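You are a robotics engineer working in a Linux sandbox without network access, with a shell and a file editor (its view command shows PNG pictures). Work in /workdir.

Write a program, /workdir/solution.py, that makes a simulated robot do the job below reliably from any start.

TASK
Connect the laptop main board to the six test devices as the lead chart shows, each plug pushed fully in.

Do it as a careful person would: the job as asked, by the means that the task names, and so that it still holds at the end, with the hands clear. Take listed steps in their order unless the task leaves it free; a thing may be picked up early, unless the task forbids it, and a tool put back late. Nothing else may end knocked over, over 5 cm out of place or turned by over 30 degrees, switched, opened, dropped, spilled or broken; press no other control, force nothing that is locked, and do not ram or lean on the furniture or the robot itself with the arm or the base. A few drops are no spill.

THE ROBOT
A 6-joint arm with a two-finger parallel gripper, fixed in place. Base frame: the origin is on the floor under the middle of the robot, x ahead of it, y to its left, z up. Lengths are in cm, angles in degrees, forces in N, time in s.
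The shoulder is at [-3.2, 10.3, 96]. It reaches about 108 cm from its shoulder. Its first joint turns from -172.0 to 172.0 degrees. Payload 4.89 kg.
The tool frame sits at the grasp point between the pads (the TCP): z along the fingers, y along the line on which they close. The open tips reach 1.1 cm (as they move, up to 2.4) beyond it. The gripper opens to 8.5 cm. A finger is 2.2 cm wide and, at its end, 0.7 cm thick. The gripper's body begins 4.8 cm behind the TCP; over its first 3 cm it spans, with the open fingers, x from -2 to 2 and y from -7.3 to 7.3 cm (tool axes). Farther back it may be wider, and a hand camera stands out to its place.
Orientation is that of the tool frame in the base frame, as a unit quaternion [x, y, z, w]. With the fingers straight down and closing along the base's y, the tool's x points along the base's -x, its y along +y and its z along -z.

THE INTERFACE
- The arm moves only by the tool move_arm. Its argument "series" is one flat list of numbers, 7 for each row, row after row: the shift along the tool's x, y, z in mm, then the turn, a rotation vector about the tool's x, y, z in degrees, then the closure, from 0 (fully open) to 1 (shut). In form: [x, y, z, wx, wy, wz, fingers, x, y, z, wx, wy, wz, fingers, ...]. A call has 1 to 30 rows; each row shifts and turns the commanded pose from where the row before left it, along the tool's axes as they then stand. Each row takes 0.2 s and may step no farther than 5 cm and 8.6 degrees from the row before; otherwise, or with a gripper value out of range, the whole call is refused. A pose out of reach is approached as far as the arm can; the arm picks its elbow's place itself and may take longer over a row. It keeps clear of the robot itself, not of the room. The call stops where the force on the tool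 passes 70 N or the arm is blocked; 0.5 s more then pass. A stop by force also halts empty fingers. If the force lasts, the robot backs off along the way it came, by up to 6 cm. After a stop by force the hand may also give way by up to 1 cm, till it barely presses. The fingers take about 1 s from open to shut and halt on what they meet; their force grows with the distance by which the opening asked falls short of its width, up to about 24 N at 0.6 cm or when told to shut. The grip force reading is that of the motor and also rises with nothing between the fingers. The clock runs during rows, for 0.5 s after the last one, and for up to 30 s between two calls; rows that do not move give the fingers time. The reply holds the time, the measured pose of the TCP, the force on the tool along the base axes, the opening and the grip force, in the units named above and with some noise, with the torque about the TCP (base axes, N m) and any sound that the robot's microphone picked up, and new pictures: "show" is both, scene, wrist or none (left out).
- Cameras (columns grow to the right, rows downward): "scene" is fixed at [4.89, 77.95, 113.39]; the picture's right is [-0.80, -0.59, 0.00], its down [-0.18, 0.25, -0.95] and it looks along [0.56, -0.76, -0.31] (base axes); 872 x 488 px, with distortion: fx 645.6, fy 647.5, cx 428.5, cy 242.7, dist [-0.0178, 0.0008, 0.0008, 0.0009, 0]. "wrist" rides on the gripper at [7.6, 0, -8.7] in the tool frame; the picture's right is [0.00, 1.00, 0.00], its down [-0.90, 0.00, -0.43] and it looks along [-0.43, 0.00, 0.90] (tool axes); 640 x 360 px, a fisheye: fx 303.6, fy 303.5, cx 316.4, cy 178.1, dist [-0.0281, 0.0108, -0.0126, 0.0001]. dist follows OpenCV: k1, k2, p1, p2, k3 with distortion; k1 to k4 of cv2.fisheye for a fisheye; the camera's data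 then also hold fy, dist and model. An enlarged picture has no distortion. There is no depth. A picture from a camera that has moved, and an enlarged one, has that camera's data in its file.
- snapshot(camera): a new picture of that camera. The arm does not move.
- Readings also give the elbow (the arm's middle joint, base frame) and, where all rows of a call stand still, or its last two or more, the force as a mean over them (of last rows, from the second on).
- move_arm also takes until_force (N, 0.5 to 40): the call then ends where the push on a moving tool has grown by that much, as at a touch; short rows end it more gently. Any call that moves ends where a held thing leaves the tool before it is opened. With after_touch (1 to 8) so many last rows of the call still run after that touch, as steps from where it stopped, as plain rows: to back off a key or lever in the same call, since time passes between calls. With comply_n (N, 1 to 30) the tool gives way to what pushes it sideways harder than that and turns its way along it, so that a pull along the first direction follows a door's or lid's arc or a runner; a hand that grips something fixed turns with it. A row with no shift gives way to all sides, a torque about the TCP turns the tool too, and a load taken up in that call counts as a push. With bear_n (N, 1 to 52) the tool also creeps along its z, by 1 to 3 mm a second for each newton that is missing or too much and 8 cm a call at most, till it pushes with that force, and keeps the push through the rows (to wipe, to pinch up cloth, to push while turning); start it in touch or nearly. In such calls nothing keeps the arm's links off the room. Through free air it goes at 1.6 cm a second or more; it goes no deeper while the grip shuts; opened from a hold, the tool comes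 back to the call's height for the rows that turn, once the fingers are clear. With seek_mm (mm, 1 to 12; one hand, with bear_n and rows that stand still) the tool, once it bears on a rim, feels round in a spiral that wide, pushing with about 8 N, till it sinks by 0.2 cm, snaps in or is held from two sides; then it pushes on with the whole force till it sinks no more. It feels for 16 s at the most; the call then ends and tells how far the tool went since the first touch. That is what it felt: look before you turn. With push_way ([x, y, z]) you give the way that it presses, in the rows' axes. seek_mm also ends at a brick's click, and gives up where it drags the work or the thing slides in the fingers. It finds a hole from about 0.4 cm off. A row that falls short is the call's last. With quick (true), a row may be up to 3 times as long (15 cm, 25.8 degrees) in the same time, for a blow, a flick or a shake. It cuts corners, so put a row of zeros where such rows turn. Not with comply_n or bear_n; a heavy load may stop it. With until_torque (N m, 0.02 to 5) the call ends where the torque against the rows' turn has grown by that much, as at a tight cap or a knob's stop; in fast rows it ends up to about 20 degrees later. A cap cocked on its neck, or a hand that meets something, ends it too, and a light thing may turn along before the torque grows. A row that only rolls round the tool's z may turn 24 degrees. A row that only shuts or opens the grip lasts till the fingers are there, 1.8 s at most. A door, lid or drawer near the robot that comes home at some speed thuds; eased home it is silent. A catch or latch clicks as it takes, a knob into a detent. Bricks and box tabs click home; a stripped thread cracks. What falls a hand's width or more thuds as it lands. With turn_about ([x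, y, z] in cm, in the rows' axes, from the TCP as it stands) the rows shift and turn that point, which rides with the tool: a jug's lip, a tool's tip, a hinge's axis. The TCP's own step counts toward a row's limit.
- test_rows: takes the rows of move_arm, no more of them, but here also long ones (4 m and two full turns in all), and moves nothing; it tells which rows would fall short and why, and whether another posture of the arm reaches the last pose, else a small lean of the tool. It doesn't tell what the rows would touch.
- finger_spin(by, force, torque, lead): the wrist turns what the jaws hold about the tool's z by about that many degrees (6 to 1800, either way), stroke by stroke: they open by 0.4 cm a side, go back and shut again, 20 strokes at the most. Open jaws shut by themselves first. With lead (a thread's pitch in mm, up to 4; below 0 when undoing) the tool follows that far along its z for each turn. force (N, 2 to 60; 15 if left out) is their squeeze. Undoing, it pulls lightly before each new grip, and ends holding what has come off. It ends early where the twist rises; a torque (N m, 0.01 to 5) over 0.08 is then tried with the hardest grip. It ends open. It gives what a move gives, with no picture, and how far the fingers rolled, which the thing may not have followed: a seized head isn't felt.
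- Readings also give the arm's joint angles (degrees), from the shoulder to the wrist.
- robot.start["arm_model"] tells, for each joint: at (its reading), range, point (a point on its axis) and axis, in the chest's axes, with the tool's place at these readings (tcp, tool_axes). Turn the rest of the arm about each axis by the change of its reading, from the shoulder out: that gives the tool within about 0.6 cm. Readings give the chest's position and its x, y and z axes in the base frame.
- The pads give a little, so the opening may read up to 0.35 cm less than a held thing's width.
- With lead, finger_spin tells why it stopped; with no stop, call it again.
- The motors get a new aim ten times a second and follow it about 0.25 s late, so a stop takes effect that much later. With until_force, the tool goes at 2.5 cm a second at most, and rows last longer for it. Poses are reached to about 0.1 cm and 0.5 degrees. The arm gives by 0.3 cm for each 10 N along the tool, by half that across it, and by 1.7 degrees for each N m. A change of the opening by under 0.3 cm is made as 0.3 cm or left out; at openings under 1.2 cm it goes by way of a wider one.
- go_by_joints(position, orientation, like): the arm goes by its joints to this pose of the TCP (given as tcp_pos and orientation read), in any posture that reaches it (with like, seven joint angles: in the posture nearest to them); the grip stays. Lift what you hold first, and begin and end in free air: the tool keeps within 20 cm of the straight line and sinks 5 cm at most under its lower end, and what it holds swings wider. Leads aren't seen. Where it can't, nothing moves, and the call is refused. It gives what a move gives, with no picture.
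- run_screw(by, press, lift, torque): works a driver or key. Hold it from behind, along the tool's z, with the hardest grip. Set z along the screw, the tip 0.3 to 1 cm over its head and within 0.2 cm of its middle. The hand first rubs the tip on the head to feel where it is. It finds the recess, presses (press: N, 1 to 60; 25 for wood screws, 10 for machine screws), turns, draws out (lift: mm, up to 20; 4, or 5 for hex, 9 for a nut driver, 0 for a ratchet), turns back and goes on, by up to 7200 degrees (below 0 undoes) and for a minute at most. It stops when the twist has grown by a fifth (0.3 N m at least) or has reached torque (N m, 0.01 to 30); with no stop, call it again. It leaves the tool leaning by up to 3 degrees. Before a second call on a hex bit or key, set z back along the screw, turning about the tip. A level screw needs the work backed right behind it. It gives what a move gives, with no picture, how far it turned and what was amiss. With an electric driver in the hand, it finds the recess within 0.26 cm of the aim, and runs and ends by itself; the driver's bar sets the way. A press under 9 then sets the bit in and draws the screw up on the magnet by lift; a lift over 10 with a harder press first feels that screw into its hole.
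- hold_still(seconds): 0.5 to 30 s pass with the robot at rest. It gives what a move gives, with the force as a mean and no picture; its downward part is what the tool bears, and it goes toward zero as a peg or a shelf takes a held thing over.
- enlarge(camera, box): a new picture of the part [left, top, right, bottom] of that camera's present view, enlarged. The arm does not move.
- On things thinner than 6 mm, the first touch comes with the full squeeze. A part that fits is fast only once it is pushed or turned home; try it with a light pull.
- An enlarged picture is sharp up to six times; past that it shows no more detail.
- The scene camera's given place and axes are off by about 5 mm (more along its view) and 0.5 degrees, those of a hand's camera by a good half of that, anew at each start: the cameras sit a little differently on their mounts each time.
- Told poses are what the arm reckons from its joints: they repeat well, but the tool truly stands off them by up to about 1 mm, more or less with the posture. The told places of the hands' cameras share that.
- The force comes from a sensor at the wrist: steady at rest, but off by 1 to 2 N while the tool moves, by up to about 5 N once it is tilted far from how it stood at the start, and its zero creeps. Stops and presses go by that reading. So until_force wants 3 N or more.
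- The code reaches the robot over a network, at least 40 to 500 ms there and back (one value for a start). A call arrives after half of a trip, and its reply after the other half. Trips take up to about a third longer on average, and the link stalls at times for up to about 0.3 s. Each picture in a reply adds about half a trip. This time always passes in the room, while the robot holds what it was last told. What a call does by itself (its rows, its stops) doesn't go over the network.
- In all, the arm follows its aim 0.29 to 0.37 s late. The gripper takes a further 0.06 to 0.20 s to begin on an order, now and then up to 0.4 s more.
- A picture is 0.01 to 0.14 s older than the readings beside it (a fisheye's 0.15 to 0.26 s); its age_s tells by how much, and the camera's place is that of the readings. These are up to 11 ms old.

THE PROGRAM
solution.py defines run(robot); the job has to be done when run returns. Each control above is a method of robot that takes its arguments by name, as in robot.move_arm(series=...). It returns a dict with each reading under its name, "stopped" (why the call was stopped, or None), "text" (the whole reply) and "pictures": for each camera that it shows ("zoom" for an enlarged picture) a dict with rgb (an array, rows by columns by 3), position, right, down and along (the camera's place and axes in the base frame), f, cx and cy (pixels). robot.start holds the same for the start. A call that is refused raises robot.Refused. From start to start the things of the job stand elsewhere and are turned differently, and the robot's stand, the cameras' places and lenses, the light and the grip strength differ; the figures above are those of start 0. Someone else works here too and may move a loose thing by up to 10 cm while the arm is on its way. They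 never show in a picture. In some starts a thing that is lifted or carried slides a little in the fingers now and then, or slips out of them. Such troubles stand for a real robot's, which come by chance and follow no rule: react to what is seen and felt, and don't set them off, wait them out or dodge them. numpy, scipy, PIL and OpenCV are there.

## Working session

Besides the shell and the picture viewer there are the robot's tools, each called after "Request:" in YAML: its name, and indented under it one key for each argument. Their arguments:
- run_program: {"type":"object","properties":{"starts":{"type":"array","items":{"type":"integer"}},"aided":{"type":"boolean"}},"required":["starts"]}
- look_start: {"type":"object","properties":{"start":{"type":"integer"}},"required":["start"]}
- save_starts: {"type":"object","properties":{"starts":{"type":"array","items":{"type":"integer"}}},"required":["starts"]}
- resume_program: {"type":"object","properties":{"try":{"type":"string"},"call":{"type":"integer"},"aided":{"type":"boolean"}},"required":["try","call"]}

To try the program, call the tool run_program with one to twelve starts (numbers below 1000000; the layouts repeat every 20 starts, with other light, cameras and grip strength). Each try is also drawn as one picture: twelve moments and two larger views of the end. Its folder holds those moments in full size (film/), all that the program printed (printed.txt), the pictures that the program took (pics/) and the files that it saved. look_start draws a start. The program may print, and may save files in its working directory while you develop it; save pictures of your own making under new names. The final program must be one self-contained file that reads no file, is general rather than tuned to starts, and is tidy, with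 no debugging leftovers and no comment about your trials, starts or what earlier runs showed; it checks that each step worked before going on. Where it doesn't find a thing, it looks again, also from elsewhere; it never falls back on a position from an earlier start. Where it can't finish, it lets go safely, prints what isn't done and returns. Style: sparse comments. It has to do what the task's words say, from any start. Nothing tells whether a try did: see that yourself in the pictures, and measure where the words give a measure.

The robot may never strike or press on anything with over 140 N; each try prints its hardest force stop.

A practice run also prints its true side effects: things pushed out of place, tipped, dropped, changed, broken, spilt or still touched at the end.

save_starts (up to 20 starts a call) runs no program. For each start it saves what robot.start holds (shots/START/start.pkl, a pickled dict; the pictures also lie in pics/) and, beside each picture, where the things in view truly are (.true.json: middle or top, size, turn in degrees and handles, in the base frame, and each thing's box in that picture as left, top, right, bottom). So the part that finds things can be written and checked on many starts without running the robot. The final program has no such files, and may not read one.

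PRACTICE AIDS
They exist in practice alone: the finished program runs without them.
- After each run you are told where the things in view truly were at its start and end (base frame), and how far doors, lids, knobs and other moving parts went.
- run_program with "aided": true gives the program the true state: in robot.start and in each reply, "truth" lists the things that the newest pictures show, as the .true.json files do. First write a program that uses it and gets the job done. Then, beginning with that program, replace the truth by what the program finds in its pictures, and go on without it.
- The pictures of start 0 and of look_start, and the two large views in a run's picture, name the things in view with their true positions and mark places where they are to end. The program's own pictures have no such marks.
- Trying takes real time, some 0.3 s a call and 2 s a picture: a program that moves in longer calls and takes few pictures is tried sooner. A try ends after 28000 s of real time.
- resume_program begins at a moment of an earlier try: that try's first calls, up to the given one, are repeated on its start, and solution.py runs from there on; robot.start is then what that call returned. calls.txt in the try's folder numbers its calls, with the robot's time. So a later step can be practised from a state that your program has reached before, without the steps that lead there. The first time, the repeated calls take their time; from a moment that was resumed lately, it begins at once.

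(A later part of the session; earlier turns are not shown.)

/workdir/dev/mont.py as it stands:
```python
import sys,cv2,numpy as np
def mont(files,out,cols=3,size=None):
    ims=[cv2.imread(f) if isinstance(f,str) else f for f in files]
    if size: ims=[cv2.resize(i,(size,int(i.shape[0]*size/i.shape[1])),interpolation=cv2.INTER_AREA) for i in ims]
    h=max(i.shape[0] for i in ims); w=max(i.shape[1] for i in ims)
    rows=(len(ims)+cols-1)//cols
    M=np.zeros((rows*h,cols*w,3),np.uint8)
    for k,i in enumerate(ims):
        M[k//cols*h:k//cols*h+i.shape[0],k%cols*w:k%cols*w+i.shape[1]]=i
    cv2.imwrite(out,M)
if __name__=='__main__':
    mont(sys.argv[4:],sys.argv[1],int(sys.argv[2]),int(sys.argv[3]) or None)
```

```bash
cd /workdir; grep -v -e offer -e '^socket' runs/011_start0/log.txt | cut -c1-190 | head -90
```

```text
board 0.82 [69.  7. 74.][ 0. -0.  0.] [123.  109.5 103.5]
mount [0.05 0.01 0.22] 0.81 [142. 126. 120.] d001_mount
board [69.04  7.16 73.99][-0. -0.  0.]
d014_plan
===== POWER red t 39.00
inspect 0.99 [62.24 18.66 74.54][-0. -0.  0.] free [62.28 18.66 74.53][-1.6  0.1  0. ] pose [62.27 18.66 74.54][-1.6  0.   0. ] 0.92 d015_look
  room (0.0, 0, 0.5, 0.5)
  down [-0.11  0.03 -0.06] [0.08 0.1  0.11] 2.13
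  grip 1.11 24.10 [-0.02  0.2   0.21]
  at grip [-0.32  0.02 -0.05][ 0.  10.2 -0. ] 0.70 d016_grip
  in hand [-0.57  0.01 -0.06][ 0.  17.9  0. ] 1.00 d017_hand
    push [0.01 0.  ] 0.96 [ 0.06 -0.07  0.18] False 1.08
    push [ 0.03 -0.01] 0.73 [-2.6   0.83  0.47] False 1.08
    push [ 0.02 -0.01] 0.51 [-6.36  0.35  1.13] False 1.08
    push [0.02 0.03] 0.38 [-11.7   -0.46   1.98] False 1.08
    push [0.02 0.01] 0.33 [-14.52  -0.61   2.25] False 1.08
    push [0.03 0.01] 0.31 [-15.48  -0.98   2.52] False 1.08
    push [0.02 0.01] -0.05 [-8.93 -0.12  1.84] True 1.08
    push [0.02 0.01] -0.09 [-13.38  -0.89   1.21] True 1.08
    push [0.03 0.01] -0.09 [-18.38  -0.85   2.11] True 1.08
    relaxed [-0.65 -0.28 -0.8 ] -0.08 [0.01 0.03 0.05]
check POWER -0.06 [ 0.06  0.05 -0.01][-0.2 -0.1 -0. ] 0.82 d018_check
d019_plan
===== VIDEO blue t 77.00
inspect 0.91 [62.34 13.11 74.54][-0. -0.  0.] free [62.27 13.1  74.5 ][-1.2  0.2 -0.1] pose [62.23 13.11 74.54][-1.1 -0.  -0. ] 1.00 d020_look
  room (0.0, 0, 0.5, 0.5)
  down [ 0.01 -0.01 -0.03] [ 0.2  -0.14  0.19] 3.00
  grip 2.01 23.40 [-0.06 -0.15  0.47]
  at grip [-0.01 -0.01  0.01][-0.1  0.3  0.1] 1.00 d021_grip
  in hand [-0.  0.  0.][-0.1  0.4  0.1] 1.00 d022_hand
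    push [-0.03 -0.  ] 0.88 [-0.41  0.09  0.3 ] False 2.01
    push [-0.02  0.01] 0.66 [-5.12 -0.25  0.92] False 2.01
    push [-0.03  0.01] 0.52 [-8.53  0.59  1.48] False 2.01
    push [-0.    0.02] 0.45 [-12.2   -0.35   2.37] False 2.01
    push [-0.    0.03] 0.36 [-14.64   0.13   2.69] False 2.01
    push [0.01 0.02] 0.04 [-9.06  0.31 -0.91] True 2.01
    push [0.   0.02] 0.00 [-13.82  -0.5    0.12] True 2.01
    push [0.   0.02] 0.00 [-15.33  -0.58   0.23] True 2.01
    push [-0.01  0.04] -0.01 [-19.44  -0.31   1.07] True 2.01
    relaxed [-0.15  0.41 -2.23] -0.01 [0.02 0.05 0.05]
check VIDEO -0.05 [ 0.05 -0.   -0.  ][-0.1 -0.3  0.2] 0.96 d023_check
d024_plan
===== NETWORK yellow t 113.80
inspect 0.95 [62.09  9.46 74.64][-4. -0.  0.] free [62.    9.44 74.51][-4.3  0.9 -0.2] pose [61.88  9.45 74.64][-4.2 -0.  -0. ] 1.00 d025_look
  room (0.0, 0, 0.5, 0.5)
  down [-0.03 -0.01  0.03] [0.09 0.56 0.25] 2.40
  grip 1.41 23.70 [-0.08  0.62  0.39]
  at grip [-0.    0.02 -0.01][-0.2 -0.5  0. ] 1.00 d026_grip
  in hand [ 0.08  0.03 -0.08][-0.1  0.2  0. ] 1.00 d027_hand
    push [-0.02 -0.01] 1.18 [-0.04  0.04  0.06] False 1.41
    push [-0.02  0.02] 1.01 [-2.91  0.58  1.61] False 1.41
    push [0.   0.03] 0.70 [-3.8   0.03  0.76] False 1.41
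    push [-0.01  0.03] 0.56 [-7.54 -0.5   1.72] False 1.41
    push [-0.01  0.05] 0.45 [-12.03  -0.24   2.59] False 1.41
    push [-0.01  0.06] 0.40 [-14.1   -0.57   2.92] False 1.41
    push [-0.02  0.05] 0.04 [-10.     0.18   1.52] True 1.41
    push [-0.03  0.06] -0.01 [-11.09   0.46   0.23] True 1.41
    push [-0.02  0.06] -0.01 [-15.32  -0.63   0.86] True 1.41
    push [-0.02  0.07] -0.02 [-19.79  -0.48   1.53] True 1.41
    relaxed [-0.73 -0.02 -1.16] -0.02 [0.05 0.02 0.04]
check NETWORK -0.05 [ 0.05 -0.02 -0.01][-0.2 -0.  -0. ] 0.91 d028_check
d029_plan
===== USB white t 152.30
inspect 0.99 [62.84  5.16 74.44][-12.  -0.   0.] free [62.54  5.27 74.45][-11.7  -0.3  -0.3] pose [62.55  5.27 74.44][-11.7  -0.   -0. ] 1.00 d030_look
  room (0.0, 0, 0.5, 0.5)
  down [0.01 0.01 0.06] [-0.14  0.   -0.25] 2.73
  grip 1.59 23.80 [-0.18  0.01 -0.12]
  at grip [0.01 0.01 0.05][ 0.2  0.2 -0.3] 1.00 d031_grip
  in hand [0.04 0.02 0.01][ 0.1  0.5 -0.3] 0.92 d032_hand
    push [-0.02  0.  ] 0.93 [-0.29 -0.24  0.47] False 1.59
    push [-0.02  0.01] 0.76 [-3.65  0.52  0.77] False 1.59
    push [0.01 0.02] 0.56 [-8.17 -0.53  1.47] False 1.59
    push [0.   0.03] 0.51 [-11.99   0.45   2.05] False 1.59
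    push [-0.01  0.05] 0.42 [-14.75  -0.94   2.41] False 1.59
    push [0.01 0.02] 0.15 [-9.1   1.07  1.09] True 1.59
    push [0.   0.01] 0.04 [-11.3   -0.4   -0.01] True 1.59
    push [0.   0.02] 0.03 [-16.6    0.71   1.05] True 1.59
    relaxed [-1.06  0.27 -0.65] 0.03 [0.1  0.02 0.02]
check USB -0.09 [ 0.09 -0.    0.02][-0.   0.4 -0.2] 0.92 d033_check
d034_plan
===== TYPE C orange t 186.80
inspect 1.00 [65.89 -0.54 74.39][-12.  -0.   0.] free [65.94 -0.56 74.21][-11.5   1.2  -0.1] pose [65.77 -0.52 74.39][-11.5  -0.    0. ] 1.00 d035_look
  room (0.0, 0, 0.5, 0.5)
  down [ 0.04 -0.01  0.04] [-0.09  0.11  0.13] 2.31
  grip 1.29 23.20 [-0.19  0.07  0.14]
  at grip [ 0.04  0.02 -0.02][-0.   0.1 -0.2] 0.99 d036_grip
  in hand [ 0.06 -0.01 -0.06][ 0.   0.3 -0.3] 1.00 d037_hand
    push [-0.04 -0.01] 0.66 [-2.42  0.16  1.08] False 1.29
    push [-0.02  0.03] 0.51 [-7.56 -0.9   1.56] False 1.29
    push [-0.    0.01] 0.39 [-11.89   0.08   1.97] False 1.29
```

```bash
cd /workdir; grep -v -e offer -e '^socket' runs/011_start0/log.txt | cut -c1-190 | tail -n +98 | awk '/push/{n++; if(n%3) next} {print}' | head -130
```

```text
d039_plan
===== BENCH SUPPLY red t 224.10
inspect 0.99 [63.39 26.46 74.54][30. -0.  0.] free [62.97 26.21 74.93][30.2 -4.3  0. ] pose [62.97 26.21 74.93][30.2 -4.3  0. ] 0.96 d040_look
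  room (0.0, 0, 0.5, 0.5)
  down [-0.02 -0.    0.06] [ 0.39  0.01 -0.15] 2.01
  grip 1.11 23.60 [0.37 0.06 0.02]
  at grip [-0.21 -0.14 -0.05][-0.   5.3  0. ] 0.47 d041_grip
  in hand [-0.02 -0.07 -0.09][-0.3  0.9  0. ] 0.90 d042_hand
    push [ 0.03 -0.14] 0.94 [-14.8   -1.54   0.15] False 1.11
    push [ 0.03 -0.27] 0.79 [-20.88  -1.32  -0.44] False 1.11
    relaxed [ 0.67  0.85 -1.85] 0.78 [ 0.14 -0.23 -0.  ]
  in hand [ 0.58 -0.01 -0.47][-0.1 14.9  0. ] 1.00 d043_hand
    push [ 0.02 -0.19] 0.79 [-13.06  -1.39  -0.71] False 1.11
    relaxed [-0.84  1.05 -1.43] 0.86 [-0.   -0.14  0.05]
  in hand [-0.1   0.   -0.01][-0.   6.8  0. ] 1.00 d044_hand
    push [0.06 0.19] 1.08 [-5.6  -0.41  0.57] False 1.11
    push [0.06 0.2 ] 1.07 [-18.65  -0.8    3.61] False 1.11
    relaxed [-1.68 -0.17 -0.4 ] 1.03 [-0.03 -0.13 -0.01]
  in hand [-0.1   0.02 -0.03][ 0.   5.8 -0. ] 0.20 d045_hand
    push [ 0.03 -0.24] 0.83 [-7.83 -0.6   1.86] False 1.11
    push [ 0.04 -0.19] 0.80 [-18.41  -0.63   2.02] False 1.11
    relaxed [-1.1   0.39 -0.45] 0.79 [-0.02 -0.08 -0.  ]
  in hand [-0.05  0.01 -0.08][ 0.   7.4 -0. ] 1.00 d046_hand
    push [ 0.08 -0.18] 0.85 [-4.9  -3.57 -1.73] False 1.11
    push [ 0.09 -0.14] 0.73 [-19.76  -2.81   2.2 ] False 1.11
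    relaxed [-1.01  0.09 -0.85] 0.70 [ 0.01 -0.07  0.01]
  in hand [ 0.15 -0.02 -0.24][-0.   9.1  0. ] 0.83 d047_hand
    push [-0.02 -0.11] 0.83 [-5.21  2.24 -0.63] False 1.11
    push [ 0.   -0.07] 0.68 [-18.37   0.91   2.07] False 1.11
    push [ 0.01 -0.05] 0.57 [-25.8   -0.52   3.13] False 1.08
    push [ 0.03 -0.01] 0.36 [-28.69  -0.38   2.52] False 1.08
    relaxed [-1.39  0.06 -2.63] 0.35 [-0.05 -0.09  0.04]
  in hand [-0.38 -0.02 -0.07][-0.  5.  0.] 0.20 d048_hand
    push [0.01 0.4 ] 0.87 [-14.1   -0.8    3.67] False 1.08
    relaxed [-2.26  0.03 -0.33] 0.88 [ 0.09 -0.04  0.01]
  in hand [-0.52  0.02 -0.15][ 0.  21.6 -0. ] 1.00 d049_hand
    push [ 0.04 -0.37] 0.87 [0.17 0.41 0.11] False 1.08
    push [-0.01 -0.36] 0.85 [-18.27  -0.7    4.3 ] False 1.08
    relaxed [-0.35  0.62  2.32] 0.83 [ 0.   -0.07 -0.06]
STOP stopped in row 4: the force on the tool changed by as much as was asked; the commanded pose now lies on the row's line, as far along as the tool got [60.12 24.27 77.19] [0.1 0.4 0.3]
d050_plan
===== TEST SPEAKER green t 392.60
inspect 0.99 [57.09 -7.84 74.44][12. -0.  0.] free [57.19 -7.81 74.3 ][13.8 -4.3  0.1] pose [56.94 -7.87 74.44][14.1 -0.   0. ] 0.91 d051_look
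  room (0.0, 0, 0.5, 0.5)
  down [0.02 0.06 0.03] [-0.33  0.33 -0.2 ] 1.80
  grip 0.93 23.60 [-0.35  0.36 -0.19]
  at grip [-0.16  0.03 -0.01][-0.   7.2  0. ] 0.70 d052_grip
  in hand [ 0.   -0.01  0.03][-0.   0.5 -0. ] 1.00 d053_hand
    push [ 0.01 -0.03] 1.11 [-2.7   0.69  0.02] False 0.93
    push [ 0.03 -0.01] 0.52 [-10.24  -1.17   1.25] False 0.93
    push [ 0.03 -0.03] 0.02 [-12.15  -0.58  -0.7 ] True 0.93
    relaxed [-1.33  0.17 -0.58] 0.02 [-0.03 -0.06  0.13]
check TEST SPEAKER 0.04 [-0.04  0.03  0.  ][-0.2 -0.   0. ] 0.79 d054_check
d055_plan
===== AUDIO green t 429.50
inspect 0.98 [59.94  0.86 74.44][50. -0.  0.] free [60.11  1.08 74.3 ][51.2 -3.3  0. ] pose [59.96  0.9  74.44][51.2 -0.   0. ] 0.91 d056_look
  room (0.0, 0, 0.5, 0.5)
  down [-0.03  0.03  0.11] [0.   0.54 0.44] 1.89
  grip 0.87 23.80 [-0.45  0.54  0.16]
  at grip [-0.08  0.   -0.01][0.  2.1 0. ] 1.00 d057_grip
  in hand [ 0.3   0.   -0.01][ 0.  -8.5  0. ] 1.00 d058_hand
    push [ 0.02 -0.  ] 1.09 [-1.43  0.19  0.38] False 0.87
    push [0.01 0.01] 0.50 [-9.06 -0.04  1.37] False 0.87
    push [0.   0.04] 0.28 [-16.78   0.7    1.79] False 0.87
    push [0.01 0.05] 0.25 [-24.66  -0.47   1.6 ] False 0.87
    relaxed [-0.19  0.01 -1.56] 0.25 [0.06 0.   0.03]
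  in hand [ 0.01  0.04 -0.03][ 0. -0. -0.] 1.00 d059_hand
    push [0.01 0.02] 1.30 [-0.28  0.1  -0.17] False 0.87
    push [ 0.02 -0.03] 0.61 [-4.93  0.04 -0.3 ] False 0.87
    push [0.   0.01] 0.37 [-16.25   0.69   1.12] False 0.87
    push [-0.    0.01] 0.20 [-22.72  -0.43   2.21] False 0.87
    push [0.   0.03] 0.17 [-30.18  -0.02   1.98] False 0.87
    relaxed [-1.87  0.07 -1.53] 0.23 [-0.03  0.02  0.02]
  in hand [ 0.02  0.02 -0.04][ 0.  -0.6 -0. ] 1.00 d060_hand
    push [ 0.01 -0.  ] 0.93 [-5.49 -0.31 -2.33] False 0.87
    push [0.01 0.01] 0.45 [-13.47   0.1    0.12] False 0.87
    push [0.03 0.  ] 0.23 [-20.22   0.36   0.98] False 0.87
    push [0.   0.03] 0.20 [-27.33   0.71   0.69] False 0.87
    relaxed [-1.29  0.39 -0.86] 0.25 [-0.06  0.01 -0.03]
  in hand [-0.04  0.05  0.03][-0.  -1.6  0. ] 1.00 d061_hand
    push [ 0.01 -0.12] 1.24 [-8.44  0.24  1.76] False 0.87
    push [ 0.01 -0.03] 0.49 [-9.08  0.17  2.86] False 0.87
    push [0.01 0.01] 0.25 [-15.91  -0.22   1.49] False 0.87
    push [0.02 0.03] 0.18 [-22.11  -0.44   2.74] False 0.87
    relaxed [-1.09  0.41 -1.95] 0.21 [-0.02  0.02  0.03]
  in hand [0.01 0.04 0.01][-0.  -3.2  0. ] 1.00 d062_hand
    push [0.17 0.01] 1.30 [-0.59 -0.37  0.03] False 0.87
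    push [ 0.05 -0.01] 0.60 [-5.5  -2.51  0.84] False 0.87
    push [0.02 0.03] 0.34 [-16.91  -2.11   0.49] False 0.93
    push [0.03 0.01] 0.23 [-21.37  -1.77   1.09] False 0.93
    push [0.03 0.02] 0.15 [-29.46  -0.68   2.98] False 0.87
    relaxed [-1.26 -0.03 -0.56] 0.20 [-0.08 -0.02  0.  ]
  in hand [-0.04  0.03 -0.07][-0.   2.8  0. ] 1.00 d063_hand
    push [-0.03 -0.05] 0.91 [-5.47  3.17  0.97] False 0.87
    push [-0.   -0.01] 0.41 [-13.     2.35   1.67] False 0.93
    push [-0.01 -0.02] 0.19 [-18.76   0.85   2.16] False 0.93
    push [-0.02  0.02] 0.15 [-26.5    0.99   1.92] False 0.93
    relaxed [ 0.64  1.31 -1.37] 0.24 [-0.07 -0.07 -0.05]
  in hand [-0.04  0.02 -0.09][-0.   2.4  0. ] 1.00 d064_hand
    push [0.04 0.41] 1.30 [-8.34 -0.88  1.54] False 0.87
    push [0.03 0.45] 1.30 [-19.48  -0.25   1.57] False 0.87
    relaxed [-1.37 -0.11 -0.04] 1.30 [-0.03 -0.08 -0.06]
  in hand [-0.04  0.03 -0.02][0.  0.6 0. ] 1.00 d065_hand
    push [ 0.01 -0.41] 1.31 [-6.57  0.91  1.06] False 0.87
    push [ 0.02 -0.38] 1.30 [-21.68  -0.63   3.87] False 0.87
    relaxed [-0.34  0.1  -0.39] 1.30 [-0.01 -0.04 -0.13]
d066_plan
===== LOAD TESTER orange t 652.40
inspect 1.00 [55.54 -8.89 74.39][-44.  -0.   0.] free [55.48 -8.8  74.19][-44.9   0.8  -0.1] pose [55.33 -8.65 74.39][-44.9  -0.    0. ] 1.00 d067_look
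  room (0.14068496346473694, -0.4, 0.25, 0.5)
  down [ 0.13  0.04 -0.05] [-0.04  0.46 -0.07] 2.01
  grip 1.32 23.80 [-0.08  0.6   0.18]
  at grip [-0.04 -0.03  0.04][-0.  -0.7 -0.2] 0.97 d068_grip
  in hand [-0.02 -0.01  0.05][ 0.  -0.6 -0.3] 1.00 d069_hand
    push [0.02 0.05] 0.45 [-10.81   0.81   2.6 ] False 1.32
    push [0.02 0.04] -0.00 [-10.7    0.89   0.69] True 1.29
    relaxed [-0.74 -0.07 -0.39] -0.01 [0.04 0.06 0.04]
check LOAD TESTER -0.07 [ 0.07  0.02 -0.02][-0.   0.1 -0.1] 0.91 d070_check
d071_plan
===== NETWORK HUB yellow t 697.10
inspect 0.58 [68.19  8.81 74.64][-6. -0.  0.] free [67.93  8.98 75.07][-8.7  5.5 -9. ] pose [67.93  8.98 75.07][-8.7  5.5 -9. ] 0.24 d072_look
d073_plan
===== DISK DOCK white t 702.10
inspect 0.50 [68.24  5.11 74.44][-2. -0.  0.] free [68.14  4.61 74.4 ][-0.6  1.2 -0.2] pose [68.12  4.61 74.44][-0.6  0.  -0. ] 0.34 d074_look
d075_plan
===== TEST MONITOR blue t 707.20
inspect 0.65 [68.24 12.41 74.54][-0. -0.  0.] free [68.44 12.21 74.74][-3.7  1.3 -4.2] pose [68.44 12.21 74.74][-3.7  1.3 -4.2] 0.35 d076_look
d077_plan
d078_plan
d079_plan
```

```bash
cd /workdir; ls runs/011_start0/*.jpg | xargs -n1 basename | tr '\n' ' '; tail -3 runs/011_start0/calls.txt | cut -c1-200
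```

```text
d001_mount.jpg d002_socket.jpg d003_socket.jpg d004_socket.jpg d005_socket.jpg d006_socket.jpg d007_socket.jpg d008_socket.jpg d009_socket.jpg d010_socket.jpg d011_socket.jpg d012_socket.jpg d013_socket.jpg d014_plan.jpg d015_look.jpg d016_grip.jpg d017_hand.jpg d018_check.jpg d019_plan.jpg d020_look.jpg d021_grip.jpg d022_hand.jpg d023_check.jpg d024_plan.jpg d025_look.jpg d026_grip.jpg d027_hand.jpg d028_check.jpg d029_plan.jpg d030_look.jpg d031_grip.jpg d032_hand.jpg d033_check.jpg d034_plan.jpg d035_look.jpg d036_grip.jpg d037_hand.jpg d038_check.jpg d039_plan.jpg d040_look.jpg d041_grip.jpg d042_hand.jpg d043_hand.jpg d044_hand.jpg d045_hand.jpg d046_hand.jpg d047_hand.jpg d048_hand.jpg d049_hand.jpg d050_plan.jpg d051_look.jpg d052_grip.jpg d053_hand.jpg d054_check.jpg d055_plan.jpg d056_look.jpg d057_grip.jpg d058_hand.jpg d059_hand.jpg d060_hand.jpg d061_hand.jpg d062_hand.jpg d063_hand.jpg d064_hand.jpg d065_hand.jpg d066_plan.jpg d067_look.jpg d068_grip.jpg d069_hand.jpg d070_check.jpg d071_plan.jpg d072_look.jpg d073_plan.jpg d074_look.jpg d075_plan.jpg d076_look.jpg d077_plan.jpg d078_plan.jpg d079_plan.jpg d080_plan.jpg d081_look.jpg d082_grip.jpg d083_hand.jpg d084_hand.jpg d085_hand.jpg d086_check.jpg d087_plan.jpg d088_look.jpg d089_grip.jpg d090_hand.jpg d091_plan.jpg d092_look.jpg d093_plan.jpg d094_look.jpg d095_plan.jpg d096_look.jpg d097_plan.jpg d098_plan.jpg d099_plan.jpg d100_plan.jpg d101_look.jpg d102_plan.jpg d103_look.jpg d104_grip.jpg d105_hand.jpg d106_hand.jpg d107_hand.jpg d108_check.jpg d109_plan.jpg d110_look.jpg d111_plan.jpg d112_look.jpg d113_plan.jpg d114_look.jpg d115_plan.jpg d116_plan.jpg d117_plan.jpg 770 987.8 s move_arm
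771 987.8 s enlarge
772 990.3 s move_arm
```

```bash
cd /workdir; R=runs/011_start0; python3 dev/mont.py v/a.png 4 480 $R/d0{15_look,16_grip,17_hand,39_plan,40_look,41_grip,42_hand,43_hand,55_plan,56_look,58_hand,59_hand,66_plan,71_plan,80_plan}.jpg $R/d117_plan.jpg; grep -v -e offer -e '^socket' runs/011_start0/log.txt | cut -c1-190 | awk '/d080_plan/{f=1} f' | awk '/push/{n++; if(n%3) next} {print}' | head -70
```

```text
d080_plan
===== AUDIO green t 722.50
inspect 0.99 [62.49 -0.44 74.44][26. -0.  0.] free [62.62 -0.37 74.37][25.7 -3.8 -0. ] pose [62.48 -0.44 74.44][25.7 -0.   0. ] 0.93 d081_look
  room (0.34199065089225766, -0.4, 0.5, 0.25)
  down [ 0.   -0.08 -0.03] [ 0.16  0.46 -0.81] 1.59
  grip 0.93 22.80 [ 0.16  0.38 -0.72]
  at grip [-0.12  0.01 -0.01][0.  3.3 0. ] 1.00 d082_grip
  in hand [-0.13 -0.01  0.12][-0.  -2.8  0. ] 1.00 d083_hand
    push [-0.  0.] 0.90 [-6.17  0.11  0.41] False 0.87
    push [0.01 0.03] 0.45 [-14.18   0.23   1.95] False 0.87
    push [-0.01  0.04] 0.23 [-19.43   0.64   2.74] False 0.87
    push [-0.01  0.03] 0.17 [-27.27  -0.25   1.26] False 0.87
    relaxed [-1.02  0.   -1.24] 0.21 [-0.12  0.02 -0.09]
  in hand [-0.1  -0.02 -0.03][-0.   2.2  0. ] 1.00 d084_hand
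    push [-0.01 -0.02] 1.11 [-1.42  0.23  0.36] False 0.87
    push [-0.    0.02] 0.50 [-9.94  0.73  1.27] False 0.87
    push [0.02 0.  ] 0.25 [-15.57  -0.36   2.51] False 0.87
    push [-0.02  0.03] 0.19 [-22.48  -0.44   1.12] False 0.87
    relaxed [-1.19  0.48 -0.87] 0.20 [0.01 0.06 0.04]
  in hand [-0.08  0.01 -0.03][ 0.   1.6 -0. ] 1.00 d085_hand
    push [0.02 0.25] 1.35 [-0.17 -0.12  0.09] False 0.87
    push [0.01 0.01] 0.56 [-5.56  0.09 -1.73] False 0.87
    push [0.   0.01] 0.38 [-16.38  -1.31   0.99] False 0.87
    push [0.01 0.03] 0.16 [-20.44  -1.37   1.4 ] False 0.87
    relaxed [-0.84  0.2  -1.63] -0.04 [0.09 0.08 0.  ]
check AUDIO 0.21 [-0.21 -0.06  0.  ][ 0.2 -0.  -0. ] 0.49 d086_check
d087_plan
===== BENCH SUPPLY red t 823.50
inspect 0.99 [62.09 25.46 74.54][28. -0.  0.] free [61.49 25.12 75.12][27.9 -5.8 -0. ] pose [61.49 25.12 75.12][27.9 -5.8 -0. ] 0.95 d088_look
  room (0.0, 0, 0.5, 0.5)
  down [-0.02  0.02  0.06] [ 0.14  0.51 -0.22] 2.19
  grip 1.11 24.00 [-0.01  0.61 -0.04]
  at grip [-0.27 -0.12 -0.06][-0.   7.7 -0. ] 0.50 d089_grip
  in hand [-0.26 -0.08  0.28][ -0.  -13.2   0. ] 1.00 d090_hand
    push [ 0.05 -0.11] 1.16 [-13.12  -0.96   0.75] False 1.11
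STOP stopped in row 3: the held thing left the tool; the commanded pose is now the measured one [66.63 24.17 79.8 ] [-5.05  0.3  -0.57]
    push [-0.01 -0.02] 0.10 [-0.01 -0.26 -0.75] False 0.00
    relaxed [-0.01 -0.26 -0.75] 0.10 [0. 0. 0.]
lost 0.00
d091_plan
===== DISK DOCK white t 855.40
inspect 0.52 [68.19  5.51 74.44][ 2. -0.  0.] free [67.65  5.71 74.94][-6.4  4.4 -5.9] pose [67.65  5.71 74.94][-6.4  4.4 -5.9] 0.27 d092_look
d093_plan
===== NETWORK HUB yellow t 860.50
inspect 0.60 [68.24  8.81 74.64][-0. -0.  0.] free [68.26  8.78 74.88][6.1 1.6 4.4] pose [68.26  8.78 74.88][6.1 1.6 4.4] 0.26 d094_look
d095_plan
===== TEST MONITOR blue t 865.80
inspect 0.70 [68.24 12.36 74.54][-0. -0.  0.] free [68.25 12.27 74.79][-5.5  2.4  0.1] pose [68.25 12.27 74.79][-5.5  2.4  0.1] 0.28 d096_look
d097_plan
d098_plan
d099_plan
d100_plan
===== AUDIO green t 881.30
inspect 0.67 [68.24 -9.19 74.44][-2. -0.  0.] free [68.32 -9.31 74.53][ 2.9 13.9 -0.5] pose [68.32 -9.31 74.53][ 2.9 13.9 -0.5] 0.38 d101_look
d102_plan
===== BENCH SUPPLY red t 887.20
inspect 1.00 [66.94 24.36 74.54][-0. -0.  0.] free [66.31 24.36 75.04][-0.4 -5.  -0. ] pose [66.31 24.36 75.04][-0.4 -5.  -0. ] 0.96 d103_look
  room (0.0, 0, 0.5, 0.5)
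  down [-0.02  0.06  0.02] [-0.12  0.37 -0.35] 2.19
  grip 1.11 24.00 [-0.04  0.37 -0.28]
  at grip [-0.03 -0.14 -0.18][ 0.1  7.  -0. ] 0.46 d104_grip
  in hand [-0.01 -0.1  -0.1 ][-0.4  0.3  0. ] 0.80 d105_hand
    push [ 0.05 -0.07] 1.04 [-15.83   0.21   1.61] False 1.11
    push [ 0.05 -0.12] 0.87 [-20.7   -1.11   0.62] False 1.11
    relaxed [-0.51 -0.46 -0.61] 0.87 [0.16 0.03 0.04]
  in hand [-0.03 -0.04 -0.05][-0.   4.5  0. ] 0.88 d106_hand
    push [0.04 0.06] 0.86 [-13.11  -1.08   3.77] False 1.08
    push [0.02 0.1 ] 0.74 [-20.75  -1.42   3.02] False 1.08
    relaxed [-0.8   1.46 -1.03] 0.75 [0.08 0.12 0.06]
  in hand [-0.06  0.04 -0.09][ 0.1  1.9 -0. ] 1.00 d107_hand
```

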